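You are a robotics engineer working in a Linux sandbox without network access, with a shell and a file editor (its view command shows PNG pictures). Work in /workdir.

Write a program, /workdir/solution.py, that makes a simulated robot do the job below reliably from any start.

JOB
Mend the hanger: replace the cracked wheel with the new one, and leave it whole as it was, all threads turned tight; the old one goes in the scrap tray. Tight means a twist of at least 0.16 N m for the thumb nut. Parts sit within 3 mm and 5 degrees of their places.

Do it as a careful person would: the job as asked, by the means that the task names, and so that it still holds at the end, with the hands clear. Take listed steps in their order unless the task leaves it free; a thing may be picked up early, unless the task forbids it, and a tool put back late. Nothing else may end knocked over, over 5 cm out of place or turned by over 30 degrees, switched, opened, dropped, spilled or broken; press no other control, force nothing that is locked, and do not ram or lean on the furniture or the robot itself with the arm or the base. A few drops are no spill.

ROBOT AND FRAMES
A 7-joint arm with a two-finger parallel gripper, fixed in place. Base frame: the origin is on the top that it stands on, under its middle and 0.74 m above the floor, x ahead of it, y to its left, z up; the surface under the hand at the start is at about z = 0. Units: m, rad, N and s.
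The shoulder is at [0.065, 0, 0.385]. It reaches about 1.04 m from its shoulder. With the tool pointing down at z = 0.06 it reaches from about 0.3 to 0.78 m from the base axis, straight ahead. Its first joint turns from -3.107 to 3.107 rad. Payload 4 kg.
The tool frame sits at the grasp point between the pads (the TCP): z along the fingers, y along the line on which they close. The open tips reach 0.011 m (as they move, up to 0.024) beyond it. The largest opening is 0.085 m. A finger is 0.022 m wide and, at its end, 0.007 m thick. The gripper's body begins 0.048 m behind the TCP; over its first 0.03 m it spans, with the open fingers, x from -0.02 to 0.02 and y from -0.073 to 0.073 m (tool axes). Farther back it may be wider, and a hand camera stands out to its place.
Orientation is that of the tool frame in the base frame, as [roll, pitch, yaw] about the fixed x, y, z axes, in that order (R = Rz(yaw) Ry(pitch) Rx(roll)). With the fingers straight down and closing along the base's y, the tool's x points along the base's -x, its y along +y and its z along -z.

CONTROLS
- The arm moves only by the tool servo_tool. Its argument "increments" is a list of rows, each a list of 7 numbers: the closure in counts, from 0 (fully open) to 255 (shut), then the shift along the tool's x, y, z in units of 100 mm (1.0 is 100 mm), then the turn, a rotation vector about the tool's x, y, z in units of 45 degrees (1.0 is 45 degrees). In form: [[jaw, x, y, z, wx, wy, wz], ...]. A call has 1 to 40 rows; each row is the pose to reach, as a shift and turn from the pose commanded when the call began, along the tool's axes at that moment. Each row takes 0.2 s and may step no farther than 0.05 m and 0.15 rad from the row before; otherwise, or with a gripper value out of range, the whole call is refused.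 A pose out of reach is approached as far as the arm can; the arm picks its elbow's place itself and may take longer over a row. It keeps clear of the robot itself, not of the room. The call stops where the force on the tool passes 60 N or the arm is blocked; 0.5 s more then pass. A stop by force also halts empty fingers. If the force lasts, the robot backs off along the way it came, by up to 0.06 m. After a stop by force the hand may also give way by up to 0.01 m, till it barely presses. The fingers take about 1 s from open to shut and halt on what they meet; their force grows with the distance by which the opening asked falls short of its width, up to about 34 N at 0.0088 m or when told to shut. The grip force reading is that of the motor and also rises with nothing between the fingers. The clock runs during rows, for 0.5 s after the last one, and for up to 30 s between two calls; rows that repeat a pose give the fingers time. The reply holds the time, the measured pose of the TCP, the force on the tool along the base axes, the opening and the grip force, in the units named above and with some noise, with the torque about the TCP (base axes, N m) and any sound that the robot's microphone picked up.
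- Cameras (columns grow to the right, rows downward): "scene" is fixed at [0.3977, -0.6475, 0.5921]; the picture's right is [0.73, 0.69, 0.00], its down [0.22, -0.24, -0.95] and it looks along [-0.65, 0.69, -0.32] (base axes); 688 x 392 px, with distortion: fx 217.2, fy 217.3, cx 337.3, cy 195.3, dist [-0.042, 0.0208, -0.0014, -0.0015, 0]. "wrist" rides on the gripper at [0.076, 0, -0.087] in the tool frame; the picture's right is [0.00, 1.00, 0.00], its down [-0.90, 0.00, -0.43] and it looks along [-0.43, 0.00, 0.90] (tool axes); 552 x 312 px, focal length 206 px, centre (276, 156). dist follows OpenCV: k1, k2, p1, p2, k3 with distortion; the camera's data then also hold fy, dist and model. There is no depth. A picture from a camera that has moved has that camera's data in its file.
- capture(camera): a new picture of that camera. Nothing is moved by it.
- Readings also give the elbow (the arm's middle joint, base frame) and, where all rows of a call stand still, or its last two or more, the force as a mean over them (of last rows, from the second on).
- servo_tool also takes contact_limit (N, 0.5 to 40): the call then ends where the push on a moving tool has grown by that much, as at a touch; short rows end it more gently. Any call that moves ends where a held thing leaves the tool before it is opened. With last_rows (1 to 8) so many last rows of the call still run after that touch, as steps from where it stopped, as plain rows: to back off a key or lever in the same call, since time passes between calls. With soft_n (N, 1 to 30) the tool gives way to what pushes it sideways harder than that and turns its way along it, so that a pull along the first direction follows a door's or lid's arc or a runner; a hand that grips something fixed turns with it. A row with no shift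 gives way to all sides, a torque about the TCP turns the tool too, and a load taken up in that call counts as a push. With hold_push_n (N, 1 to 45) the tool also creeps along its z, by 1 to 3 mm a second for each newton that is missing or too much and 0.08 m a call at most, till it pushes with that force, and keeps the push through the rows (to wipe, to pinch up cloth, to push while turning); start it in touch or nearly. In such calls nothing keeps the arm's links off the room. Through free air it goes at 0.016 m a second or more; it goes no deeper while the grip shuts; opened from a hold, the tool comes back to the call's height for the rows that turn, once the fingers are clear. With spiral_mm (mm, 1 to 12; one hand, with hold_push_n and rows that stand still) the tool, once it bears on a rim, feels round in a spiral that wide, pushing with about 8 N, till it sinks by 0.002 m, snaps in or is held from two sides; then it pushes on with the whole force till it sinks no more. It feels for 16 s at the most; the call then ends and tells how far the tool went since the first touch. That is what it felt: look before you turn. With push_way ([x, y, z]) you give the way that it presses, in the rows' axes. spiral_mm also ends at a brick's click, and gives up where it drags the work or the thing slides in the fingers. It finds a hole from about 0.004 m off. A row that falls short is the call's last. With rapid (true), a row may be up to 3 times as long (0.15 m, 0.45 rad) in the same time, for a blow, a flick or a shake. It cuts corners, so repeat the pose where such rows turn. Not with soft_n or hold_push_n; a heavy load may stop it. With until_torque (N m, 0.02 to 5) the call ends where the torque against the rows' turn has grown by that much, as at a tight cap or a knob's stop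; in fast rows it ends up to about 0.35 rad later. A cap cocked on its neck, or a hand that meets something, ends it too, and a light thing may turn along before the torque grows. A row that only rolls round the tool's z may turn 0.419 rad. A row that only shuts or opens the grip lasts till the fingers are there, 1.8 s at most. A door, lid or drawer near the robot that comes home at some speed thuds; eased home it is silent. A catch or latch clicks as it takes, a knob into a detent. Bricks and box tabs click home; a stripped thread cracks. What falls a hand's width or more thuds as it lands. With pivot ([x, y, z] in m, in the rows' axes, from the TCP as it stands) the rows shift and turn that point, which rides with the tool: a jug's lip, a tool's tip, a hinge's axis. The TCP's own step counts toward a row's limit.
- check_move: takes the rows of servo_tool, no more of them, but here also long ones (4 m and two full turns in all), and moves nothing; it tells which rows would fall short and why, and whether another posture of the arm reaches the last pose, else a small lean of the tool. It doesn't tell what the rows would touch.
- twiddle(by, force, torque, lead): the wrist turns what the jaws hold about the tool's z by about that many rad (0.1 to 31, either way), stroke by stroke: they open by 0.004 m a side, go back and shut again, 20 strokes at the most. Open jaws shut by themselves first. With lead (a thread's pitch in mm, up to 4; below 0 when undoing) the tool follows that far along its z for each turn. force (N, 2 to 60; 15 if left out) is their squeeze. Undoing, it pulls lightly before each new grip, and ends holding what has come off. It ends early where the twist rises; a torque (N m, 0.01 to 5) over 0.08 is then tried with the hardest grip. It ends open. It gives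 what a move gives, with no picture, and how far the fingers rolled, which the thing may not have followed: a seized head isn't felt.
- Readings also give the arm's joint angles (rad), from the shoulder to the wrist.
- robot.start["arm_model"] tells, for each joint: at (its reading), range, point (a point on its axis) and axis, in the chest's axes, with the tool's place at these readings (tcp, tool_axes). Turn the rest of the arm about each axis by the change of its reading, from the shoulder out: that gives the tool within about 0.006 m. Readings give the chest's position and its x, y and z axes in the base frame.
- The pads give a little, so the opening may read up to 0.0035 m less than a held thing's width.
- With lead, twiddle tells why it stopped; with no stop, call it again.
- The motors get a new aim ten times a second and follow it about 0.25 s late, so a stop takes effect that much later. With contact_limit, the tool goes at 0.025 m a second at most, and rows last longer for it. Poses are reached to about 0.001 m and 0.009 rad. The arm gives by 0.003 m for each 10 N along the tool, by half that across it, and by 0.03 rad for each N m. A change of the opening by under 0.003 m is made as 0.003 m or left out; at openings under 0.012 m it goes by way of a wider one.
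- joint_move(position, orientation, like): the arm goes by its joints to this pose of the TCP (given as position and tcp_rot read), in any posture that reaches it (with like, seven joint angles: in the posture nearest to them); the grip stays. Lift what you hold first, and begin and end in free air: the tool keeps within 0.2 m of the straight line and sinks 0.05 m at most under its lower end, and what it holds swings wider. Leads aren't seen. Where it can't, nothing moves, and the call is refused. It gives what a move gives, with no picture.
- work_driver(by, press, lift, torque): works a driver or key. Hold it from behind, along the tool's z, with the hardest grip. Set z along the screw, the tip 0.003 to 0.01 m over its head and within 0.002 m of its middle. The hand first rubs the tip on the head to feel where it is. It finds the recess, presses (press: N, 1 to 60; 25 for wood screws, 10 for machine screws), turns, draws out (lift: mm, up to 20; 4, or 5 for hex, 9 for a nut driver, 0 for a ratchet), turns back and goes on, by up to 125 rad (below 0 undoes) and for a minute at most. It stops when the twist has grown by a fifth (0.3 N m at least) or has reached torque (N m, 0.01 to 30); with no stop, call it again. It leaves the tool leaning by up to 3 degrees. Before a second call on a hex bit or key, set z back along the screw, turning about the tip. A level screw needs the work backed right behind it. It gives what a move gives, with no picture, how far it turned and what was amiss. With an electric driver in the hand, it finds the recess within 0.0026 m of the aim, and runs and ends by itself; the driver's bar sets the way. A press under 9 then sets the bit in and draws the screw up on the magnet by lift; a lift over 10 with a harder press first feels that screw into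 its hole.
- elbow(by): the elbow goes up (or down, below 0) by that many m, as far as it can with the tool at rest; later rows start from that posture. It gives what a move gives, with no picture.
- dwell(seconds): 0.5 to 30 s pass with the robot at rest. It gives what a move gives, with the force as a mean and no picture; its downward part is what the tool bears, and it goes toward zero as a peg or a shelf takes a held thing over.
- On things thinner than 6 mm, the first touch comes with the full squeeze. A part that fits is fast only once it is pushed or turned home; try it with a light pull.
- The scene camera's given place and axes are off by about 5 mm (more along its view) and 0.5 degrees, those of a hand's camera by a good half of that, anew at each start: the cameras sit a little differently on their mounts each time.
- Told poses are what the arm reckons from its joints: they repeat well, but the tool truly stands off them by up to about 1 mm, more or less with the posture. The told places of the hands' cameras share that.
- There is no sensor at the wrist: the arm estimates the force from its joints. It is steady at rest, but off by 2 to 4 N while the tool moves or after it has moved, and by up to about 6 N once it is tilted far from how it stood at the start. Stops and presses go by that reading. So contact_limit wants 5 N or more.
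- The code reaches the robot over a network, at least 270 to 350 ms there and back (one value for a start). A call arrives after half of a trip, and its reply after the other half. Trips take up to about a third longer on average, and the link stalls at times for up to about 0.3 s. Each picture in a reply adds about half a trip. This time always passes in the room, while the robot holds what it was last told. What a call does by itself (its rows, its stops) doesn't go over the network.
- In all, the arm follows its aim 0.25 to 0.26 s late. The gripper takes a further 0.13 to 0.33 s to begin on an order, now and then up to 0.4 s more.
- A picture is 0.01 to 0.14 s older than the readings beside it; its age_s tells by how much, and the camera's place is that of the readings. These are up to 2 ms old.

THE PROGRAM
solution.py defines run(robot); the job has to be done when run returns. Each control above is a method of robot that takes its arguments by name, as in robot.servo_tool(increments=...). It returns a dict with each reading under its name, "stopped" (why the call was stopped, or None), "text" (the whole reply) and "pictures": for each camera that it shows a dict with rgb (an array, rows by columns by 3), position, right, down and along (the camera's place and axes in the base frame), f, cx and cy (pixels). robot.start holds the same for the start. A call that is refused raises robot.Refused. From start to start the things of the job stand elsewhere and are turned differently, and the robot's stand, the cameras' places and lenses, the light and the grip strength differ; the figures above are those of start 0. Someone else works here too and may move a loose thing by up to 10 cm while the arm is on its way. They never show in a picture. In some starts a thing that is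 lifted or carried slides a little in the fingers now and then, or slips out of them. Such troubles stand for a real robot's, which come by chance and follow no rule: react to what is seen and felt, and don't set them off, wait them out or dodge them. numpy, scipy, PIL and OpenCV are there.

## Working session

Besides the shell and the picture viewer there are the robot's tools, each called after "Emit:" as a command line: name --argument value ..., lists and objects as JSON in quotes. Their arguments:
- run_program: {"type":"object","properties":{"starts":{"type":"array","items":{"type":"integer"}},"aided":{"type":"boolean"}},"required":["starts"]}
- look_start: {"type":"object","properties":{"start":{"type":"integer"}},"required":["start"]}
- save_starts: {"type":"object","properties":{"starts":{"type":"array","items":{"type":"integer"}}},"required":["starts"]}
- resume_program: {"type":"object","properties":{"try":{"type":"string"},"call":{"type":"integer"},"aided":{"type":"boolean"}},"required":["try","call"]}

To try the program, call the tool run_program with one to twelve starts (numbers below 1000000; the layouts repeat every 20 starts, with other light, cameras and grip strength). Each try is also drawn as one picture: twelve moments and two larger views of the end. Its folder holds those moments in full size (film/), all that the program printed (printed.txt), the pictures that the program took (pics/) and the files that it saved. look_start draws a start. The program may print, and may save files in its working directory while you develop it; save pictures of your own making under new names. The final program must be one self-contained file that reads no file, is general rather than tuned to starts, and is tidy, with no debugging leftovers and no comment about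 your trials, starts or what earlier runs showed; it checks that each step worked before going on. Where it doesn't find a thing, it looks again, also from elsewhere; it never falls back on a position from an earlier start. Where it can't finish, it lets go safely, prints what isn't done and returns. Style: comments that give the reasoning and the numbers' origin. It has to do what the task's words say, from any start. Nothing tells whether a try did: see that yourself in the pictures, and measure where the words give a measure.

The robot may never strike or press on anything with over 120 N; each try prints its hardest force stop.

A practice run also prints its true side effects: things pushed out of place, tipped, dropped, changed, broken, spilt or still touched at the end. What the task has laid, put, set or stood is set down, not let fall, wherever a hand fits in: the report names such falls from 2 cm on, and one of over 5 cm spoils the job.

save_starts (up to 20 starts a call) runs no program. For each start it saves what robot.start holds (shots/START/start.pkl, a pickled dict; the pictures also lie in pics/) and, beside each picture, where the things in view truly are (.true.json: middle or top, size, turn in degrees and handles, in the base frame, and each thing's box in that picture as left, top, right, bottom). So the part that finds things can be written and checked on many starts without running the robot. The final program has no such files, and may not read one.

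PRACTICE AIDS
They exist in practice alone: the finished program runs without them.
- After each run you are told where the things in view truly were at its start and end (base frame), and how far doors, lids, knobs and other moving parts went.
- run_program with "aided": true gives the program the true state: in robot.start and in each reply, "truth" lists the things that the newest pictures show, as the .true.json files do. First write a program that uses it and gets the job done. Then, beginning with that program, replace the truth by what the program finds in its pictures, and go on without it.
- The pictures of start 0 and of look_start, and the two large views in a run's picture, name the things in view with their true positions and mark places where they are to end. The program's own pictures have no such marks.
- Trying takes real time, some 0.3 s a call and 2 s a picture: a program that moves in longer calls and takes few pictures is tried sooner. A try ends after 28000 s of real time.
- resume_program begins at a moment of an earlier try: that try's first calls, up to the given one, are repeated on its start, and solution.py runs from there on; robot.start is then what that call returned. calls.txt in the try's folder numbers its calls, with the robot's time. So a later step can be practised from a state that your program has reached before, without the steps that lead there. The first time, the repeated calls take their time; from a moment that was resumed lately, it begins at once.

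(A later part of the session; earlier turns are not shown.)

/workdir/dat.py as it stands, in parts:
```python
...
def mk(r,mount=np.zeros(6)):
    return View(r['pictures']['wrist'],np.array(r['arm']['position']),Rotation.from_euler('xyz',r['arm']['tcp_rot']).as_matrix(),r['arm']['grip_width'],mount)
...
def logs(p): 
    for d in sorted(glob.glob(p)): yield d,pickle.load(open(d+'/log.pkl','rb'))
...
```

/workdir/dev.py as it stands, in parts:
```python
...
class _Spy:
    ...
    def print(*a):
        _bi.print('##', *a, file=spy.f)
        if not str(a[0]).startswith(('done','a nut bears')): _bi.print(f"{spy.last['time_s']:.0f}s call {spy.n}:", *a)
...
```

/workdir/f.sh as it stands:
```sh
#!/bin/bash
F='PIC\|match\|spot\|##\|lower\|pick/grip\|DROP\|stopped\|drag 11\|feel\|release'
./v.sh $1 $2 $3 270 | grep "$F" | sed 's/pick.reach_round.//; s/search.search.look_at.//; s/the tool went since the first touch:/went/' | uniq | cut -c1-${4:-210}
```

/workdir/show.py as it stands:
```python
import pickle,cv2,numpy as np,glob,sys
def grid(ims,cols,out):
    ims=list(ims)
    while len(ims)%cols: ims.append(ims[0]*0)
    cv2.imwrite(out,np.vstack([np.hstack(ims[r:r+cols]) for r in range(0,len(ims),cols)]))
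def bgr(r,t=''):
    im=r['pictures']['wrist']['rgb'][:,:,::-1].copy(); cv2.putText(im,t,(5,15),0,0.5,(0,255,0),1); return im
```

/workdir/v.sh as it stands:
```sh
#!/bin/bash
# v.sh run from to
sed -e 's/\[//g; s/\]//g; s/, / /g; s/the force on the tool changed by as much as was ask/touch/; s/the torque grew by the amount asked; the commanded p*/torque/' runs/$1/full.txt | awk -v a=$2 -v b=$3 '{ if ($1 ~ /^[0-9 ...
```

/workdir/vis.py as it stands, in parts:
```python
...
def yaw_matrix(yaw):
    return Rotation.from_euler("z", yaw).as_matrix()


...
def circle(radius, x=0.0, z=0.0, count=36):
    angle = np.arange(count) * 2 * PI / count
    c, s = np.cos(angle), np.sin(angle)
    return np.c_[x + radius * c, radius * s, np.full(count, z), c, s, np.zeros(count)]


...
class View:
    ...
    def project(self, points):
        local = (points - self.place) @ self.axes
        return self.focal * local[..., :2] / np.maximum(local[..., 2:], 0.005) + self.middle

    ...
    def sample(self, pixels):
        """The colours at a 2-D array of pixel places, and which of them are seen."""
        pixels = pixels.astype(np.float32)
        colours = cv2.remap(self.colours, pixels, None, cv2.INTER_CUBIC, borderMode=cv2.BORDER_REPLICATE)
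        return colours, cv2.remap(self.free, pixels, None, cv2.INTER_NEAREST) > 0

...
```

```bash
cd /workdir && ./f.sh 021_start337 200 385 250
```

```text
   DROP spacer 484. 225. 125.
## the spacer slipped out of the fingers; trying again
206 PIC 25 look <el spacer 345 290 54 0 t0> <el spacer 462 271 54 6 t0>
208 PIC 26 look <el spacer 345 290 54 0 t0> <el spacer 462 271 54 6 t0>
   match (0.31 328 290 22 -2) (0.31 587 372 22 -2)
   spot cracked wheel False 640.9 327.5 22.0 -1.7
   match (0.78 461 271 57 -2) (0.47 343 290 57 -2)
   spot spacer True 461.7 271.4 58.9 -1.7
211 PIC 27 look
   match (0.77 462 271 59 -2)
   spot spacer True 461.6 271.6 58.9 -1.7
213 518s lower 13 cont=10 p 461.2 271.5 72.5 r 0.002 -0.595 F -0.8 0.3 4.0 Tz 0.04 w 36.0 gf 0 <el spacer 462 271 54 6 t0>
214 520s pick/grip 1 p 462.6 271.5 73.4 r 0.0 -0.597 F -0.2 0.2 4.1 Tz -0.1 w 21.7 gf 37 <el spacer 462 272 54 6 t0>
215 PIC 28 pick/look
   match (0.59 462 272 59 -2) (0.26 442 281 59 -2)
   spot spacer True 462.0 271.4 58.9 -1.7
218 532s mount/slide_on/lower 23 cont=8 p 456.1 289.4 73.6 r 0.002 -0.004 F -0.3 -0.2 4.2 Tz 0.03 w 21.7 gf 36 stopped in row 23: touch <el spacer 456 289 54 40 t0> <wheel 455 290 39 38 t0>
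219 533s mount/release/grip 1 p 456.1 289.5 73.5 r 0.002 -0.004 F -0.1 -0.0 3.9 Tz 0.04 w 36.4 gf 0 <el spacer 456 290 54 40 t0> <wheel 455 290 39 38 t0>
## done: fit the spacer
223 PIC 29 look
   match (0.89 437 16 21 -61)
   spot cover plate True 436.9 16.7 21.0 -59.2
225 545s lower 21 cont=10 p 436.1 16.8 31.0 r -0.003 -0.056 F -0.2 -0.6 4.5 Tz 0.01 w 55.3 gf 0 <ver plate 436 17 19 -3 t0>
226 547s pick/grip 1 p 436.2 16.6 31.3 r 0.002 -0.056 F -0.2 -0.3 3.6 Tz -0.03 w 35.7 gf 36 <ver plate 436 17 19 -3 t0>
227 PIC 30 pick/look
   match (0.91 438 17 21 -59)
   spot cover plate True 437.6 16.5 21.0 -57.7
   DROP cover plate 415. 173. 125.
## the cover plate slipped out of the fingers; trying again
234 PIC 31 look <ver plate 404 187 3 14 t180>
236 PIC 32 look <ver plate 404 187 3 14 t180>
   match (0.9 404 188 5 244) (0.46 512 215 5 244)
   spot cover plate True 404.6 187.6 4.7 243.8
239 PIC 33 look
   match (0.93 405 188 5 244)
   spot cover plate True 404.9 187.1 5.0 243.8
241 583s lower 24 cont=10 p 405.1 187.5 20.0 r 0.002 0.241 F -1.4 -1.0 3.8 Tz 0.14 w 56.0 gf 0 stopped in row 24: touch <ver plate 404 187 3 14 t180>
243 586s pick/grip 1 p 404.5 187.5 23.8 r 0.002 0.241 F -0.5 0.7 1.6 Tz -0.12 w 36.0 gf 37 <ver plate 404 187 3 14 t180>
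244 PIC 34 pick/look
   match (0.9 406 188 5 244)
   spot cover plate True 405.7 187.7 5.0 242.8
   DROP cover plate 401. 256. 125.
## the cover plate slipped out of the fingers; trying again
251 PIC 35 look <ver plate 408 337 21 -7 t0>
253 PIC 36 look <ver plate 408 337 21 -7 t0>
   match (0.66 408 338 20 -105) (0.39 529 330 45 -1571)
   spot cover plate True 408.0 337.5 22.2 -124.4
256 PIC 37 look
   match (0.81 408 338 22 -124)
   spot cover plate True 407.8 337.6 22.2 -122.4
258 621s lower 21 cont=10 p 408.7 337.1 37.8 r 0.002 -0.126 F -0.4 0.6 3.2 Tz 0.01 w 55.3 gf 2 stopped in row 21: touch <ver plate 408 337 21 -7 t0>
260 624s pick/grip 1 p 408.4 336.8 41.3 r 0.0 -0.126 F -0.0 0.5 1.1 Tz -0.04 w 36.0 gf 36 <ver plate 407 337 21 -7 t0>
261 PIC 38 pick/look
   match (0.85 408 337 22 -122)
   spot cover plate True 408.0 337.0 22.2 -123.2
   DROP cover plate 409. 339. 126.
## the cover plate slipped out of the fingers; trying again
268 PIC 39 look <ver plate 359 370 19 -31 t3>
270 PIC 40 look <ver plate 359 370 19 -31 t3>
   match (0.61 357 371 15 -524) (0.41 333 385 20 -524)
   spot cover plate False 400.5 288.4 123.9 -123.2
   match (0.61 357 371 15 -524) (0.41 333 385 20 -524)
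   spot cover plate True 357.3 371.0 17.3 -536.2
273 PIC 41 look
   match (0.77 359 369 17 -536)
   spot cover plate True 359.2 369.5 17.3 -537.5
275 664s lower 22 cont=10 p 361.9 374.2 35.8 r -0.002 -0.532 F -0.9 -0.8 4.6 Tz -0.11 w 55.6 gf 0 stopped in row 22: touch <ver plate 359 370 19 -31 t3>
279 674s drag/lower 21 cont=6 p 359.2 368.3 46.6 r -0.003 -0.532 F 0.6 0.3 4.2 Tz 0.16 w 0.0 gf 30 stopped in row 20: touch <ver plate 359 370 19 -31 t3>
280 677s drag 11 hold=12 soft=12 p 326.9 391.0 44.0 r -0.005 -0.534 F 1.6 0.3 11.2 Tz 0.02 w 0.0 gf 27 <ver plate 327 392 17 -30 t3>
## something keeps the fingers from the cover plate; trying again
286 PIC 42 look <ver plate 327 392 17 -30 t4>
288 PIC 43 look <ver plate 327 392 17 -30 t4>
   match (0.77 326 393 15 -524) (0.38 281 467 10 35)
   spot cover plate True 325.9 392.4 14.8 -531.1
291 PIC 44 look
   match (0.84 327 392 15 -531)
   spot cover plate True 326.9 392.4 14.8 -528.1
293 705s lower 22 cont=10 p 327.1 392.2 32.0 r 0.0 -0.531 F -0.8 0.7 3.5 Tz 0.09 w 55.3 gf 0 stopped in row 22: touch <ver plate 327 392 17 -30 t4>
297 715s drag/lower 22 cont=6 p 326.8 392.7 44.1 r 0.0 -0.531 F -0.1 -0.7 3.9 Tz 0.15 w 0.0 gf 21 stopped in row 20: touch <ver plate 327 392 17 -30 t3>
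298 718s drag 11 hold=12 soft=12 p 295.6 375.2 42.8 r -0.005 -0.532 F 3.6 1.4 10.1 Tz -0.04 w 0.0 gf 20 <ver plate 296 373 16 -22 t5>
## something keeps the fingers from the cover plate; trying again
305 PIC 45 look <ver plate 294 371 15 -21 t6>
307 PIC 46 look <ver plate 294 371 15 -21 t6>
   match (0.66 293 371 10 -384) (0.41 401 357 50 -1571)
   spot cover plate True 292.6 370.9 10.4 -376.0
310 PIC 47 look
   match (0.81 294 371 10 -376)
   spot cover plate True 293.7 370.5 10.4 -373.0
312 747s lower 23 cont=10 p 294.0 371.1 32.2 r -0.002 -0.369 F -0.4 0.3 4.5 Tz -0.03 w 55.3 gf 0 stopped in row 21: touch <ver plate 294 371 15 -21 t6>
316 757s drag/lower 24 cont=6 p 294.3 370.4 42.7 r -0.002 -0.368 F -1.0 0.2 3.2 Tz 0.25 w 0.0 gf 21 stopped in row 20: touch <ver plate 294 371 15 -21 t6>
317 760s drag 11 hold=12 soft=12 p 269.7 342.4 40.4 r -0.005 -0.366 F 0.7 1.6 9.7 Tz -0.03 w 0.0 gf 21 <ver plate 270 341 13 -3 t7>
## something keeps the fingers from the cover plate; trying again
323 PIC 48 look <ver plate 270 341 13 -3 t7>
325 PIC 49 look <ver plate 270 341 13 -3 t7>
   match (0.57 269 341 5 -35) (0.42 397 357 50 -1571)
   spot cover plate False 293.7 370.5 10.4 -373.0
   match (0.57 269 341 5 -35) (0.42 397 357 50 -1571)
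   spot cover plate True 268.9 341.7 6.0 -36.1
328 PIC 50 look
   match (0.77 270 341 5 -36)
   spot cover plate True 270.2 340.1 5.0 -56.1
330 795s lower 24 cont=10 p 270.4 340.4 19.7 r -0.001 -0.057 F -0.5 -2.2 10.5 Tz 0.13 w 56.0 gf 2 <ver plate 270 341 13 -3 t7>
331 797s pick/grip 1 p 271.3 340.5 22.9 r -0.002 -0.058 F -1.2 -3.1 16.8 Tz 0.16 w 36.0 gf 37 <ver plate 270 340 13 -3 t7>
332 PIC 51 pick/look
   match (0.43 267 343 5 -21)
   spot cover plate False 270.2 340.1 5.0 -56.1
## the cover plate didn't lie flat; trying again
335 PIC 52 put_aside/park_plate/look_at/look
   match (0.91 482 14 16 -2)
   spot nut True 482.1 14.0 16.0 -1.7
   match (0.61 391 18 16 -2)
   spot nut True 390.6 19.3 16.0 -1.7
337 814s put_aside/park_plate/set_down/lower 23 cont=10 p 436.8 17.1 35.8 r 0.012 -0.058 F 0.3 1.0 4.0 Tz 0.15 w 36.0 gf 37 <ver plate 436 17 26 -3 t7>
338 816s put_aside/park_plate/set_down/release/grip 1 p 436.8 16.9 35.9 r 0.014 -0.058 F 1.0 1.1 1.5 Tz 0.05 w 55.3 gf 0 <ver plate 437 17 19 -3 t0>
342 PIC 53 look <ver plate 437 17 19 -3 t0>
344 PIC 54 look <ver plate 437 17 19 -3 t0>
   match (0.79 436 17 20 -35) (0.46 548 12 20 -35)
   spot cover plate True 437.1 17.1 20.4 -56.7
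347 PIC 55 look
   match (0.91 437 17 20 -57)
   spot cover plate True 436.9 16.8 20.4 -56.8
349 839s lower 22 cont=10 p 436.8 17.1 30.7 r 0.005 -0.056 F 0.4 0.5 2.4 Tz 0.1 w 55.3 gf 0 <ver plate 437 17 19 -3 t0>
350 841s pick/grip 1 p 436.9 17.1 30.9 r 0.004 -0.058 F 0.6 0.6 2.5 Tz 0.09 w 35.7 gf 37 <ver plate 437 17 19 -3 t0>
351 PIC 56 pick/look
   match (0.92 437 17 20 -57)
   spot cover plate True 437.2 17.1 20.4 -59.0
354 853s mount/slide_on/lower 20 cont=8 p 400.3 290.8 84.6 r -0.011 0.002 F -1.8 0.4 1.7 Tz 0.03 w 36.0 gf 36 stopped in row 17: touch <ver plate 400 291 69 0 t1>
355 863s mount/slide_on/feel 4 hold=8 spir=3 p 399.7 288.7 81.8 r -0.033 -0.002 F -1.1 -0.7 7.0 Tz 0.02 w 36.0 gf 37 went -0.0007 -0.002 -0.0024 stopped in row 4: it sank and bears again or is held from two sides;  <ver plate 400 289 67 0
356 880s mount/slide_on/feel 4 hold=8 spir=3 p 399.1 289.4 81.1 r -0.046 0.019 F 0.4 0.9 7.4 Tz -0.54 w 36.0 gf 37 went -0.0012 0.0005 -0.0004 <ver plate 399 290 66 1 t4>
357 890s mount/slide_on/feel 4 hold=8 spir=3 p 399.4 289.7 81.6 r -0.042 0.023 F 0.8 1.0 8.2 Tz -0.08 w 36.0 gf 36 went 0.0004 0.0004 0.0005 stopped in row 4: it sank and bears again or is held from two sides;  <ver plate 400 290 67 1 t4>
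358 907s mount/slide_on/feel 4 hold=8 spir=6 p 400.1 289.2 80.9 r -0.044 -0.005 F 0.3 0.1 7.5 Tz 0.18 w 36.0 gf 37 went 0.0003 -0.0005 -0.0004 <ver plate 400 290 66 -1 t4>
## the cover plate doesn't go all the way down; trying again
361 PIC 57 put_aside/park_plate/look_at/look
   match (0.92 482 14 16 -2)
   spot nut True 482.2 14.1 16.0 -1.7
   match (0.63 392 19 16 -2)
   spot nut True 390.7 19.4 16.0 -1.7
363 920s put_aside/park_plate/set_down/lower 26 cont=10 p 435.6 16.5 33.2 r 0.01 -0.057 F -0.4 -0.3 0.4 Tz -0.02 w 36.0 gf 37 stopped in row 25: touch <ver plate 435 17 19 -4 t0>
364 921s put_aside/park_plate/set_down/release/grip 1 p 435.2 16.5 33.3 r -0.002 -0.057 F 0.6 -0.2 1.5 Tz -0.05 w 55.3 gf 0 <ver plate 435 17 19 -3 t0>
368 PIC 58 look
   match (0.9 435 17 21 -58)
   spot cover plate True 435.7 16.9 21.0 -62.5
370 932s lower 21 cont=10 p 435.7 17.1 31.2 r 0.003 -0.063 F -1.5 0.1 3.3 Tz 0.22 w 55.3 gf 0 <ver plate 435 17 19 -3 t0>
371 934s pick/grip 1 p 435.5 17.1 31.4 r 0.003 -0.063 F -1.6 0.1 3.5 Tz 0.13 w 35.7 gf 37 <ver plate 435 17 19 -4 t0>
372 PIC 59 pick/look
   match (0.92 436 17 21 -62)
   spot cover plate True 435.5 17.0 21.0 -63.2
375 946s mount/slide_on/lower 20 cont=8 p 400.6 290.3 82.1 r -0.007 0.0 F -0.7 0.1 3.3 Tz 0.06 w 35.7 gf 37 stopped in row 19: touch <ver plate 400 290 69 0 t1>
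376 955s mount/slide_on/feel 4 hold=8 spir=3 p 401.1 288.9 79.5 r -0.02 -0.002 F -1.7 -0.4 8.3 Tz -0.07 w 35.7 gf 37 went 0.0 -0.0019 -0.0023 stopped in row 4: it sank and bears again or is held from two sides;  <ver plate 401 289 67 0 t4
377 972s mount/slide_on/feel 4 hold=8 spir=3 p 400.2 289.5 78.8 r -0.021 0.019 F -0.5 1.3 7.5 Tz -0.51 w 36.0 gf 37 went -0.0009 0.0006 -0.0003 <ver plate 400 290 66 1 t4>
378 989s mount/slide_on/feel 4 hold=8 spir=3 p 399.8 289.4 78.6 r -0.033 0.036 F -0.1 0.3 7.3 Tz -0.67 w 36.4 gf 37 went -0.0005 -0.0001 -0.0001 <ver plate 399 290 66 1 t4>
379 996s mount/slide_on/feel 4 hold=8 spir=6 p 400.8 289.4 79.3 r -0.018 0.033 F 2.4 0.5 7.4 Tz -0.2 w 36.0 gf 37 went 0.001 0.0 0.0005 stopped in row 4: it sank and bears again or is held from two sides;  <ver plate 400 290 67 1 t4>
## the cover plate doesn't go all the way down; trying again
382 PIC 60 put_aside/park_plate/look_at/look
   match (0.92 482 14 16 -2)
   spot nut True 482.1 14.2 16.0 -1.7
   match (0.61 391 19 16 -2)
   spot nut True 390.5 19.6 16.0 -1.7
384 1009s put_aside/park_plate/set_down/lower 25 cont=10 p 436.6 18.0 31.2 r 0.005 -0.059 F 0.2 0.2 0.1 Tz 0.14 w 36.0 gf 37 stopped in row 25: touch <ver plate 436 18 19 -4 t0>
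385 1011s put_aside/park_plate/set_down/release/grip 1 p 435.4 17.5 31.1 r -0.002 -0.059 F 0.5 0.2 1.5 Tz 0.11 w 55.3 gf 0 <ver plate 435 18 19 -4 t0>
```

```bash
cd /workdir && ./f.sh 021_start337 386 492 250 | grep -v "match\|spot\|PIC\|put_aside" ; python - <<'E'
from dat import *
L=pickle.load(open('runs/021_start337/log.pkl','rb'))
for i,r in enumerate(L):
    print(i,r['n'],[(t['name'][-6:],np.round(np.array(t['centre'])*1000).astype(int).tolist(),t['tilt']) for t in r['truth'] if 'spacer' in t['name']]) if 30<i<85 else 0
E
```

```text
391 1021s lower 20 cont=10 p 436.3 18.0 30.7 r 0.0 -0.068 F 0.5 -0.1 3.1 Tz 0.14 w 55.3 gf 0 <ver plate 435 18 19 -4 t0>
392 1023s pick/grip 1 p 436.2 17.8 31.0 r 0.002 -0.068 F 0.3 0.2 2.8 Tz 0.08 w 35.7 gf 36 <ver plate 435 18 19 -4 t0>
396 1036s mount/slide_on/lower 20 cont=8 p 400.9 290.5 81.4 r -0.009 -0.002 F 0.5 0.2 1.9 Tz 0.1 w 35.7 gf 36 stopped in row 18: touch <ver plate 400 291 69 0 t1>
397 1047s mount/slide_on/feel 4 hold=8 spir=3 p 400.0 289.7 78.7 r -0.036 0.026 F -1.5 0.8 7.6 Tz -0.09 w 36.0 gf 36 went -0.0009 -0.0011 -0.0024 stopped in row 4: it sank and bears again or is held from two sides;  <ver plate 399 290 67 
398 1065s mount/slide_on/feel 4 hold=8 spir=3 p 401.0 289.8 78.3 r -0.031 0.021 F 1.0 -0.4 7.1 Tz -0.48 w 36.0 gf 36 went 0.0005 -0.0001 -0.0001 <ver plate 400 290 66 1 t4>
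399 1079s mount/slide_on/feel 4 hold=8 spir=3 p 400.5 290.2 78.5 r -0.042 0.028 F -0.2 1.0 7.3 Tz 0.09 w 36.0 gf 36 went -0.0005 0.0004 0.0002 stopped in row 4: it sank and bears again or is held from two sides;  <ver plate 399 290 67 1 t
400 1096s mount/slide_on/feel 4 hold=8 spir=6 p 400.3 290.7 77.8 r -0.049 0.004 F 0.5 0.8 7.2 Tz -0.14 w 36.0 gf 36 went 0.0002 0.0007 -0.0005 <ver plate 399 291 66 0 t3>
## the cover plate doesn't go all the way down; trying again
412 1122s lower 20 cont=10 p 433.5 17.3 31.4 r -0.002 -0.061 F 0.2 0.8 3.1 Tz 0.19 w 55.3 gf 0 <ver plate 433 17 19 -4 t0>
413 1124s pick/grip 1 p 433.6 17.3 31.4 r -0.002 -0.061 F 0.3 0.9 3.2 Tz 0.19 w 36.0 gf 37 <ver plate 433 17 19 -4 t0>
417 1136s mount/slide_on/lower 20 cont=8 p 400.6 290.1 82.9 r -0.005 -0.005 F 0.3 0.6 1.4 Tz 0.04 w 35.7 gf 37 stopped in row 17: touch <ver plate 400 290 70 0 t0>
418 1148s mount/slide_on/feel 4 hold=8 spir=3 p 401.4 289.2 79.2 r -0.016 -0.012 F -0.6 -0.1 8.2 Tz 0.06 w 35.7 gf 37 went -0.0004 -0.0013 -0.0029 stopped in row 4: it sank and bears again or is held from two sides;  <ver plate 401 290 67
419 1165s mount/slide_on/feel 4 hold=8 spir=3 p 400.0 290.0 78.4 r -0.023 0.016 F -0.4 0.6 7.1 Tz -0.21 w 35.7 gf 37 went -0.0014 0.0001 -0.0004 <ver plate 399 290 66 1 t3>
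420 1172s mount/slide_on/feel 4 hold=8 spir=3 p 400.8 289.4 78.8 r -0.016 -0.009 F 0.9 0.4 7.6 Tz 0.09 w 36.0 gf 37 went 0.001 -0.0004 0.0004 stopped in row 4: it sank and bears again or is held from two sides;  <ver plate 400 290 67 -1 t
421 1189s mount/slide_on/feel 4 hold=8 spir=6 p 399.9 290.1 78.0 r -0.005 -0.012 F -0.5 0.7 7.6 Tz 0.55 w 36.0 gf 36 went -0.0013 0.0004 -0.0007 <ver plate 400 290 66 -1 t3>
## the cover plate doesn't go all the way down; trying again
433 1215s lower 21 cont=10 p 436.1 16.2 31.3 r 0.005 -0.059 F -0.4 -0.4 3.2 Tz 0.26 w 55.3 gf 0 <ver plate 435 17 19 -3 t0>
434 1216s pick/grip 1 p 436.0 16.2 31.6 r 0.005 -0.059 F -0.3 -0.2 3.6 Tz 0.27 w 35.7 gf 37 <ver plate 435 16 19 -3 t0>
438 1228s mount/slide_on/lower 20 cont=8 p 401.3 290.1 87.5 r -0.01 0.0 F 0.0 0.7 0.8 Tz 0.08 w 36.0 gf 37 stopped in row 16: touch <ver plate 400 290 69 0 t1>
439 1237s mount/slide_on/feel 4 hold=8 spir=3 p 401.7 289.2 84.3 r -0.007 0.002 F 0.2 -0.5 7.2 Tz -0.01 w 36.0 gf 37 went 0.0003 -0.0015 -0.0024 stopped in row 4: it sank and bears again or is held from two sides;  <ver plate 401 289 66 0
440 1254s mount/slide_on/feel 4 hold=8 spir=3 p 400.4 289.7 83.8 r 0.004 -0.021 F -0.5 -0.0 7.3 Tz 0.62 w 36.0 gf 38 went -0.0013 0.0003 -0.0004 <ver plate 399 290 66 -1 t3>
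441 1271s mount/slide_on/feel 4 hold=8 spir=3 p 400.8 289.5 83.0 r 0.003 -0.04 F 0.8 -0.4 7.8 Tz 1.28 w 36.4 gf 37 went 0.0004 -0.0004 -0.0006 <ver plate 400 290 66 -1 t4>
442 1279s mount/slide_on/feel 4 hold=8 spir=6 p 399.2 289.7 83.5 r -0.007 -0.068 F -1.2 2.2 8.2 Tz 0.43 w 37.1 gf 37 went -0.0016 0.0003 0.0003 stopped in row 4: it sank and bears again or is held from two sides;  <ver plate 399 290 66 -1
## the cover plate doesn't go all the way down; trying again
454 1304s lower 21 cont=10 p 437.8 16.1 30.7 r 0.002 -0.058 F -1.0 0.5 1.9 Tz 0.28 w 55.3 gf 0 <ver plate 437 17 19 -3 t0>
455 1306s pick/grip 1 p 437.9 16.2 30.8 r 0.002 -0.058 F -1.2 0.6 2.0 Tz 0.27 w 36.0 gf 37 <ver plate 437 16 19 -3 t0>
459 1317s mount/slide_on/lower 20 cont=8 p 399.4 289.4 93.1 r 0.0 -0.002 F 0.2 0.8 0.7 Tz 0.14 w 36.0 gf 37 stopped in row 12: touch <ver plate 398 289 81 0 t0>
460 1326s mount/slide_on/feel 4 hold=8 spir=3 p 401.0 289.5 78.2 r -0.028 -0.023 F 0.7 -1.1 6.9 Tz -0.02 w 36.0 gf 37 went 0.0007 -0.0009 -0.0026 stopped in row 4: it sank and bears again or is held from two sides;  <ver plate 400 290 66 
461 1344s mount/slide_on/feel 4 hold=8 spir=3 p 400.2 289.8 77.9 r -0.026 -0.016 F 0.2 -0.6 6.8 Tz 0.35 w 35.7 gf 37 went -0.0013 -0.0001 -0.0003 <ver plate 399 290 66 -1 t3>
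462 1353s mount/slide_on/feel 4 hold=8 spir=3 p 401.0 290.0 77.8 r -0.023 -0.019 F 1.7 0.6 7.6 Tz -0.02 w 36.0 gf 37 went 0.0006 0.0005 0.0002 stopped in row 4: it sank and bears again or is held from two sides;  <ver plate 400 290 66 -1 
463 1360s mount/slide_on/feel 4 hold=8 spir=6 p 401.3 289.5 77.8 r -0.023 -0.023 F 0.6 -1.4 7.3 Tz 0.03 w 36.0 gf 37 went 0.0002 -0.0006 0.0002 stopped in row 4: it sank and bears again or is held from two sides;  <ver plate 400 290 66 -1
## the cover plate doesn't go all the way down; trying again
475 1385s lower 20 cont=10 p 434.7 17.2 31.1 r 0.0 -0.061 F -0.4 0.1 1.9 Tz 0.19 w 55.3 gf 0 <ver plate 435 17 19 -3 t0>
476 1387s pick/grip 1 p 434.6 17.2 31.3 r 0.0 -0.061 F -0.5 0.0 2.2 Tz 0.16 w 36.0 gf 37 <ver plate 435 17 19 -3 t0>
480 1399s mount/slide_on/lower 20 cont=8 p 399.1 290.0 83.6 r 0.0 -0.001 F 1.2 0.2 0.2 Tz 0.13 w 36.0 gf 37 stopped in row 17: touch <ver plate 399 290 68 0 t0>
481 1403s mount/slide_on/feel 4 hold=8 spir=3 p 401.0 290.0 74.9 r 0.072 0.007 F 1.6 -0.5 6.2 Tz 0.11 w 36.0 gf 37 went 0.0016 -0.0002 -0.0088 stopped in row 4: it sank and bears again or is held from two sides;  <ver plate 400 290 59 1 t
482 1405s mount/release/grip 1 p 401.0 290.1 75.0 r 0.072 0.007 F 0.4 -0.5 2.0 Tz 0.11 w 55.3 gf 0 <ver plate 400 290 58 1 t6>
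## done: fit the cover plate
488 1417s lower 22 cont=10 p 482.3 13.3 25.4 r 0.003 0.002 F 0.2 -0.7 2.9 Tz 0.12 w 43.0 gf 0 <thumb nut 482 14 8 67 t0>
489 1419s pick/grip 1 p 482.4 13.4 25.6 r -0.002 -0.005 F 0.9 -0.7 2.4 Tz 0.07 w 27.3 gf 37 <thumb nut 482 14 8 67 t0>
   DROP nut 475.  92. 125.
## the nut slipped out of the fingers; trying again
31 234 [('spacer', [345, 290, 54], 0), ('spacer', [456, 290, 54], 0)]
32 236 [('spacer', [345, 290, 54], 0), ('spacer', [456, 290, 54], 0)]
33 239 [('spacer', [345, 290, 54], 0), ('spacer', [456, 290, 54], 0)]
34 244 [('spacer', [345, 290, 24], 0), ('spacer', [345, 290, 54], 0), ('spacer', [456, 290, 54], 0)]
35 251 [('spacer', [345, 289, 54], 0), ('spacer', [455, 290, 54], 0)]
36 253 [('spacer', [345, 289, 54], 0), ('spacer', [455, 290, 54], 0)]
37 256 [('spacer', [455, 290, 54], 0)]
38 261 [('spacer', [345, 289, 54], 0), ('spacer', [455, 290, 54], 0)]
39 268 [('spacer', [345, 289, 54], 0), ('spacer', [456, 309, 58], 90)]
40 270 [('spacer', [345, 289, 54], 0), ('spacer', [456, 309, 58], 90)]
41 273 [('spacer', [345, 289, 54], 0)]
42 286 [('spacer', [345, 289, 54], 0), ('spacer', [456, 309, 58], 90)]
43 288 [('spacer', [345, 289, 54], 0), ('spacer', [456, 309, 58], 90)]
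44 291 [('spacer', [345, 289, 54], 0)]
45 305 [('spacer', [345, 289, 54], 0), ('spacer', [456, 309, 58], 90)]
46 307 [('spacer', [345, 289, 54], 0)]
47 310 [('spacer', [345, 289, 54], 0)]
48 323 [('spacer', [345, 289, 54], 0)]
49 325 [('spacer', [345, 289, 54], 0)]
50 328 [('spacer', [345, 289, 54], 0)]
51 332 [('spacer', [345, 289, 54], 0)]
52 335 [('spacer', [345, 289, 54], 0), ('spacer', [456, 309, 58], 90)]
53 342 [('spacer', [345, 289, 54], 0)]
54 344 [('spacer', [345, 289, 54], 0), ('spacer', [456, 309, 58], 90)]
55 347 [('spacer', [345, 289, 54], 0)]
56 351 []
57 361 [('spacer', [346, 290, 54], 0), ('spacer', [460, 307, 58], 90)]
58 368 [('spacer', [346, 290, 54], 0)]
59 372 []
60 382 [('spacer', [346, 290, 54], 0), ('spacer', [463, 307, 58], 90)]
61 389 [('spacer', [346, 290, 54], 0)]
62 393 []
63 403 [('spacer', [346, 290, 54], 0), ('spacer', [466, 306, 58], 90)]
64 410 [('spacer', [346, 290, 54], 0)]
65 414 []
66 424 [('spacer', [346, 290, 54], 0), ('spacer', [470, 306, 58], 90)]
67 431 [('spacer', [346, 290, 54], 0)]
68 435 []
69 445 [('spacer', [345, 290, 54], 0), ('spacer', [473, 306, 58], 90)]
70 452 [('spacer', [345, 290, 54], 0)]
71 456 []
72 466 [('spacer', [346, 290, 54], 0), ('spacer', [504, 357, 18], 0)]
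73 473 [('spacer', [346, 290, 54], 0)]
74 477 []
75 486 [('spacer', [345, 290, 24], 0), ('spacer', [346, 290, 54], 0)]
76 490 []
77 497 [('spacer', [504, 357, 18], 0)]
78 499 [('spacer', [504, 357, 18], 0)]
79 502 [('spacer', [504, 357, 18], 0)]
80 506 [('spacer', [455, 289, 24], 0)]
81 513 [('spacer', [504, 357, 18], 0)]
82 515 [('spacer', [504, 357, 18], 0)]
83 518 [('spacer', [504, 357, 18], 0)]
84 523 [('spacer', [503, 358, 18], 0)]
```

```bash
cd /workdir && cat t19.py t20.py t21.py
```

```text
from dat import *
cv2.setNumThreads(1)
for d,L in logs('runs/01[379]_*'):
    r=L[0]; v=mk(r); h=[x['hanger'] for x in L if x['hanger'] is not None][-1]
    med=np.median(v.colours[v.free>0],axis=0)
    r=[x for x in L if 'survey' in x['tag']][4]; v=mk(r,L[-1]['mount']); med2=np.median(v.colours[v.free>0],axis=0)
    def at(pts):
        c,s=v.sample(v.project(np.array(pts)[None]@yaw_matrix(h[3]).T+h[:3]*[1,1,0])); return c[0][s[0]]
    board=at([[x,y,.012] for x in np.arange(.04,.1,.005) for y in np.arange(.07,.14,.005)])
    nut=at(circle(.01,.055,.082)[:,:3]); 
    wheel=at([p for x in(.055,-.055) for p in circle(.023,x,.048)[:,:3] if abs(p[1])>.02]); wheel=wheel[wheel[:,2]>25]
    print(d[-3:],'bench',np.round(med),np.round(med2),'board',np.round(np.percentile(board[:,2],[50,95])),'nut',np.round(np.percentile(nut[:,2],[10,50])),np.round(np.median(nut[:,0])),'wheel',np.round(np.median(wheel[:,2])) if len(wheel) else None)
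from dat import *
cv2.setNumThreads(1)
KS={'steel spacer':SPACER,'wheel':NEW_WHEEL,'hanger cover plate':PLATE}
for d,L in logs('runs/01[379]_*'):
    vals={n:[] for n in KS}; meds=[]; lo=[]
    for r in L[:40]:
        v=mk(r,r['mount']); px=v.colours[v.free>0]; med=np.median(px,axis=0); meds.append(med)
        if 'park' in r['tag'] and r['hanger'] is not None:
            g=level_grid(r['hanger'][:3]+[0.05,-0.15,0],0,20,0.004); c,s=v.sample(v.project(g)); 
            if s.sum()>300: lo.append(np.percentile(c[s][:,2],[15,50,90]).tolist()+[np.percentile(c[s][:,1],90)])
        for t in r['truth']:
            if t['name'] in KS and t['centre'][2]<0.03 and not 10<t['tilt']<170:
                k=KS[t['name']]; c,s=v.sample(v.project(circle(k.face)[None,:,:3]+t['centre']+[0,0,k.height/2]))
                if s.all(): vals[t['name']].append(np.median(c[0,:,2]))
    meds=np.array(meds)
    print(d[-3:],'med yellow',np.round(np.percentile(meds[:,2],[0,50,100])),'red',np.round(np.percentile(meds[:,1],[0,50,100])),'bench y15/50/90,r90',np.round(np.median(lo,axis=0)),*[np.round(np.percentile(x,[50,80])) if x else None for x in vals.values()])
from dat import *
import vis_v2
cv2.setNumThreads(1)
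KS={'thumb nut':NUT,'steel spacer':SPACER,'wheel':NEW_WHEEL,'cracked wheel':OLD_WHEEL}
sh={n:[] for n in KS}; res={n:[] for n in KS}; false={n:[] for n in KS}; diff=[]
for d,L in logs('runs/01[3789]_*'):
    for r in [r for r in L if 'search' not in r['tag'] and r['hanger'] is not None][5:]:
        v=mk(r,r['mount'])
        for t in r['truth']:
            if t['name'] in KS and t['tilt']<10 and np.linalg.norm(np.array(t['centre'])[:2]-r['arm']['position'][:2])<0.07 and (t['centre'][2]<0.016 or t['name']=='thumb nut') and not ('plate' in r['tag']):
                k=KS[t['name']]; p=np.array(t['centre'])+[0,0,k.height/2]
                s_,seen=v.shows(k.colour,circle(k.face)[None,:,:3]+p)
                if seen.mean()>0.5 and not any(u['name']=='hanger cover plate' and u['centre'][2]>p[2] and np.linalg.norm(np.array(u['centre'])[:2]-p[:2])<0.09 for u in r['truth']): sh[t['name']].append((round(v.share(k.colour,p,k.face),2),d[-12:],r['n'],r['tag'][-20:]))
    S=[r for r in L if 'search' in r['tag']]; seenk=set()
    for a,b in zip(S[::2],S[1::2]):
        c=(np.array(a['arm']['position'])+b['arm']['position'])/2
        if a['arm']['grip_width']<0.08 or abs(a['arm']['tcp_rot'][1])>0.05: continue
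        ALL=list({(t['name'],tuple(t['centre'])):t for t in a['truth']+b['truth'] if 'centre' in t}.values()); V=None
        for n,k in KS.items():
            odd=[t for t in ALL if t['name']==n and 10<t['tilt']<170 and np.abs(np.array(t['centre'])[:2]-c[:2]).max()<0.125]
            key=(n,tuple(np.round(c/0.02)))
            if not odd or key in seenk: continue
            seenk.add(key); V=V or [mk(r,r['mount']) for r in (a,b)]
            P=lumps(V,k,c,0.13); e=[(p-odd[0]['centre'])*1000 for p in P]; e=[x for x in e if np.hypot(*x[:2])<20]
            res[n].append((d[-3:],odd[0]['tilt'],np.round(e[0]).astype(int).tolist() if e else 'MISS '+str(np.round((np.array(odd[0]['centre'])-a['hanger'][:3])*1000).astype(int).tolist())))
            for p in P:
                t=min(ALL,key=lambda t:np.linalg.norm((np.array(t['centre'])-p)[:2]))
                if not(t['name']==n and np.linalg.norm((np.array(t['centre'])-p)[:2])<0.02): false[n].append((d[-3:],t['name'][-7:],*np.round((p-a['hanger'][:3])*100).astype(int).tolist()[:2]))
for n in KS:
    print(n,len(sh[n]),sorted(sh[n])[:4]); print('  ',res[n]); print('   false',sorted(set(false[n])))
```

```bash
cd /workdir && cat > t23.py <<'E'
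from dat import *
cv2.setNumThreads(1)
out=[]
for d,L in logs('runs/0[12][137890]_*'):
    if d[5:8] in('010','011'): continue
    h=[x['hanger'] for x in L if x['hanger'] is not None][-1]
    rec={'old':[],'new':[],'board':[],'bench':[],'nut':[]}
    for r in L:
        if 'mount' not in r: continue
        T=r['truth']; v=None
        for t in T:
            key={'cracked wheel':'old','wheel':'new','thumb nut':'nut'}.get(t['name'])
            if key and t['centre'][2]<0.016 and not 10<t['tilt']<170 and np.linalg.norm(np.array(t['centre'])[:2]-r['arm']['position'][:2])<0.1 and len(rec[key])<4 and 'plate' not in r['tag']:
                v=v or mk(r,r['mount'])
                c,s=v.sample(v.project(circle(.019 if key!='nut' else .01)[None,:,:3]+t['centre']+[0,0,.009]))
                if s.mean()>.8: rec[key].append(np.median(c[s],axis=0))
    r=[x for x in L if 'survey' in x['tag']][3]; v=mk(r,L[-1]['mount'])
    def at(pts):
        c,s=v.sample(v.project(np.array(pts)[None]@yaw_matrix(h[3]).T+h[:3]*[1,1,0])); return c[0][s[0]]
    board=at([[x,y,.012] for x in np.arange(.04,.1,.005) for y in np.arange(.07,.14,.005)])
    f=lambda a: np.round(a).astype(int).tolist()
    print(d[-3:],'glare',round(v.glare),'board',f(np.median(board,axis=0)),'old',f(rec['old'][:2]),'new',f(rec['new'][:1]),'nut',f(rec['nut'][:1]))
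E
python t23.py
```

```text
119 glare 83 board [64, 10, 35] old [[76, -1, 51]] new [[86, 2, 5]] nut [[33, 1, 10]]
230 glare 78 board [56, 11, 36] old [[68, 2, 52]] new [[100, -3, 1]] nut [[37, 0, 7]]
300 glare 82 board [67, 11, 36] old [[80, 2, 53]] new [[61, 4, 61]] nut [[38, 3, 8]]
301 glare 83 board [62, 11, 36] old [] new [[93, 0, 6]] nut [[35, 1, 4]]
302 glare 90 board [79, 11, 35] old [[95, -5, 51]] new [[100, 0, 4]] nut [[38, 2, 6]]
303 glare 87 board [73, 11, 36] old [] new [[77, 3, 6]] nut [[38, 1, 7]]
304 glare 81 board [64, 11, 35] old [[79, 2, 53]] new [[98, -3, 5]] nut [[78, 3, 56]]
305 glare 82 board [66, 12, 36] old [[91, -5, 48]] new [[100, -3, -4]] nut [[35, -1, 8]]
306 glare 79 board [60, 12, 36] old [[87, -4, 41]] new [[86, -1, 4]] nut [[32, 1, 7]]
307 glare 82 board [64, 11, 36] old [[84, 0, 49]] new [[94, -1, 6]] nut [[33, 0, 10]]
308 glare 81 board [65, 11, 35] old [[71, 3, 53]] new [[97, -2, 0]] nut [[79, 4, 57]]
309 glare 86 board [70, 11, 36] old [[77, 2, 53]] new [[97, -1, 6]] nut [[41, 0, 6]]
311 glare 90 board [83, 10, 37] old [[96, -3, 52]] new [[100, 2, -1]] nut [[45, 5, 12]]
312 glare 83 board [67, 11, 36] old [[80, 2, 55]] new [[95, -2, 3]] nut [[68, 3, 58]]
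313 glare 84 board [70, 11, 36] old [] new [] nut [[72, 4, 58]]
314 glare 86 board [69, 11, 35] old [] new [] nut [[88, -3, 52]]
315 glare 77 board [53, 12, 36] old [] new [[50, 3, 52]] nut [[46, 4, 57]]
316 glare 82 board [66, 11, 35] old [[84, -3, 48], [83, 1, 52]] new [[99, -1, 1]] nut [[37, 1, 7]]
317 glare 79 board [60, 11, 35] old [[66, 1, 54]] new [[84, -1, 3]] nut [[67, 2, 57]]
318 glare 83 board [68, 11, 36] old [[80, 1, 54]] new [[95, 0, 1]] nut [[75, 2, 57]]
319 glare 83 board [67, 11, 36] old [[89, -3, 46]] new [[100, 1, 2]] nut [[63, 4, 56]]
320 glare 82 board [68, 11, 36] old [] new [[98, -5, 0]] nut []
321 glare 83 board [65, 11, 36] old [] new [[90, 0, 4]] nut [[82, -5, 50]]
322 glare 80 board [60, 12, 36] old [] new [] nut [[90, -9, 42]]
323 glare 80 board [60, 11, 36] old [] new [] nut [[71, 4, 55]]
330 glare 83 board [67, 11, 36] old [[90, -2, 55], [82, 1, 57]] new [[100, 2, 8]] nut [[48, 4, 8]]
313 glare 84 board [70, 11, 36] old [[91, -5, 51], [91, -5, 52]] new [[99, -1, 4]] nut [[91, -7, 53]]
314 glare 86 board [69, 11, 35] old [[70, 2, 56], [70, 2, 56]] new [[100, -3, 3]] nut [[94, -9, 38]]
315 glare 77 board [53, 12, 36] old [] new [[85, -3, 5]] nut [[66, 2, 56]]
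316 glare 82 board [66, 11, 36] old [[86, -4, 43], [89, -3, 45]] new [[98, -1, 1]] nut [[56, 5, 25]]
317 glare 79 board [60, 11, 35] old [[69, 1, 50], [70, 2, 51]] new [[84, -1, 3]] nut [[67, 3, 57]]
318 glare 83 board [68, 11, 36] old [[74, 1, 54]] new [[95, 0, 1]] nut [[91, -5, 50]]
319 glare 83 board [67, 11, 36] old [] new [[100, 0, -1]] nut [[66, 5, 57]]
320 glare 82 board [67, 12, 36] old [[86, 1, 54]] new [[67, 5, 59]] nut [[72, 5, 58]]
321 glare 83 board [65, 11, 36] old [] new [[89, 0, 4]] nut [[63, 3, 57]]
322 glare 80 board [60, 12, 36] old [[78, 2, 51], [86, 0, 50]] new [[87, -3, 6]] nut [[88, -10, 41]]
323 glare 80 board [60, 11, 36] old [] new [] nut [[75, 4, 54]]
330 glare 83 board [67, 11, 36] old [[90, -2, 56], [80, 2, 57]] new [[100, 2, 8]] nut [[57, 5, 13]]
314 glare 86 board [69, 11, 35] old [[82, 1, 50], [69, 3, 57]] new [[91, 0, 6]] nut [[88, -3, 52]]
315 glare 77 board [53, 12, 36] old [] new [[83, -3, 5]] nut []
319 glare 83 board [67, 11, 36] old [[83, 2, 54], [86, 3, 53]] new [[100, -2, -2]] nut [[98, -10, 19]]
322 glare 80 board [60, 12, 36] old [[79, 2, 52]] new [[87, -3, 6]] nut [[81, -2, 50]]
323 glare 80 board [59, 11, 36] old [] new [[68, 0, 7]] nut [[55, 5, 55]]
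324 glare 84 board [69, 11, 35] old [] new [[100, 0, -2]] nut []
325 glare 83 board [68, 11, 35] old [[82, 1, 50]] new [[100, -2, 3]] nut [[62, 4, 57]]
326 glare 83 board [63, 11, 36] old [[86, 0, 48], [77, 3, 55]] new [[92, -1, 3]] nut [[93, -10, 40]]
327 glare 84 board [68, 11, 36] old [[75, 0, 52], [81, 0, 53]] new [[90, -1, -1]] nut [[77, 2, 57]]
328 glare 81 board [64, 12, 36] old [[86, 1, 57], [91, -6, 55]] new [[100, -4, -3]] nut [[98, -16, 36]]
329 glare 81 board [62, 11, 36] old [[79, 2, 55]] new [[100, 1, 1]] nut [[79, 3, 57]]
331 glare 76 board [53, 12, 36] old [[71, 2, 51]] new [[82, -5, 3]] nut [[78, -6, 45]]
326 glare 83 board [63, 11, 36] old [[75, 0, 53], [74, 1, 53]] new [[96, -1, 3]] nut [[93, -10, 40]]
332 glare 83 board [67, 11, 35] old [[75, 1, 55], [80, 0, 56]] new [[97, 1, 5]] nut [[68, 2, 59]]
333 glare 83 board [69, 12, 36] old [] new [] nut [[91, -5, 50]]
334 glare 81 board [62, 11, 35] old [] new [] nut [[95, -10, 45]]
335 glare 83 board [67, 11, 35] old [[96, -8, 42], [87, 2, 50]] new [[64, 2, 51]] nut [[96, -10, 36]]
336 glare 81 board [64, 11, 36] old [[75, 2, 59], [62, 2, 58]] new [[95, -2, 2]] nut [[88, -6, 49]]
337 glare 81 board [60, 10, 35] old [[77, 1, 55]] new [[89, -1, 4]] nut [[90, -6, 49]]
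338 glare 80 board [63, 11, 36] old [[66, 2, 56], [59, 1, 55]] new [[100, -2, -1]] nut [[61, 2, 56]]
339 glare 84 board [69, 11, 36] old [[93, -6, 46], [90, -3, 52]] new [[100, 2, 2]] nut [[68, 4, 57]]
340 glare 81 board [63, 10, 36] old [[82, -1, 58], [71, 0, 59]] new [[92, 1, 4]] nut [[92, -5, 54]]
341 glare 85 board [67, 11, 36] old [] new [[100, 1, 7]] nut [[100, 0, 6]]
342 glare 81 board [61, 11, 36] old [[84, 0, 51], [85, -1, 50]] new [[89, -1, 5]] nut [[82, 3, 57]]
```

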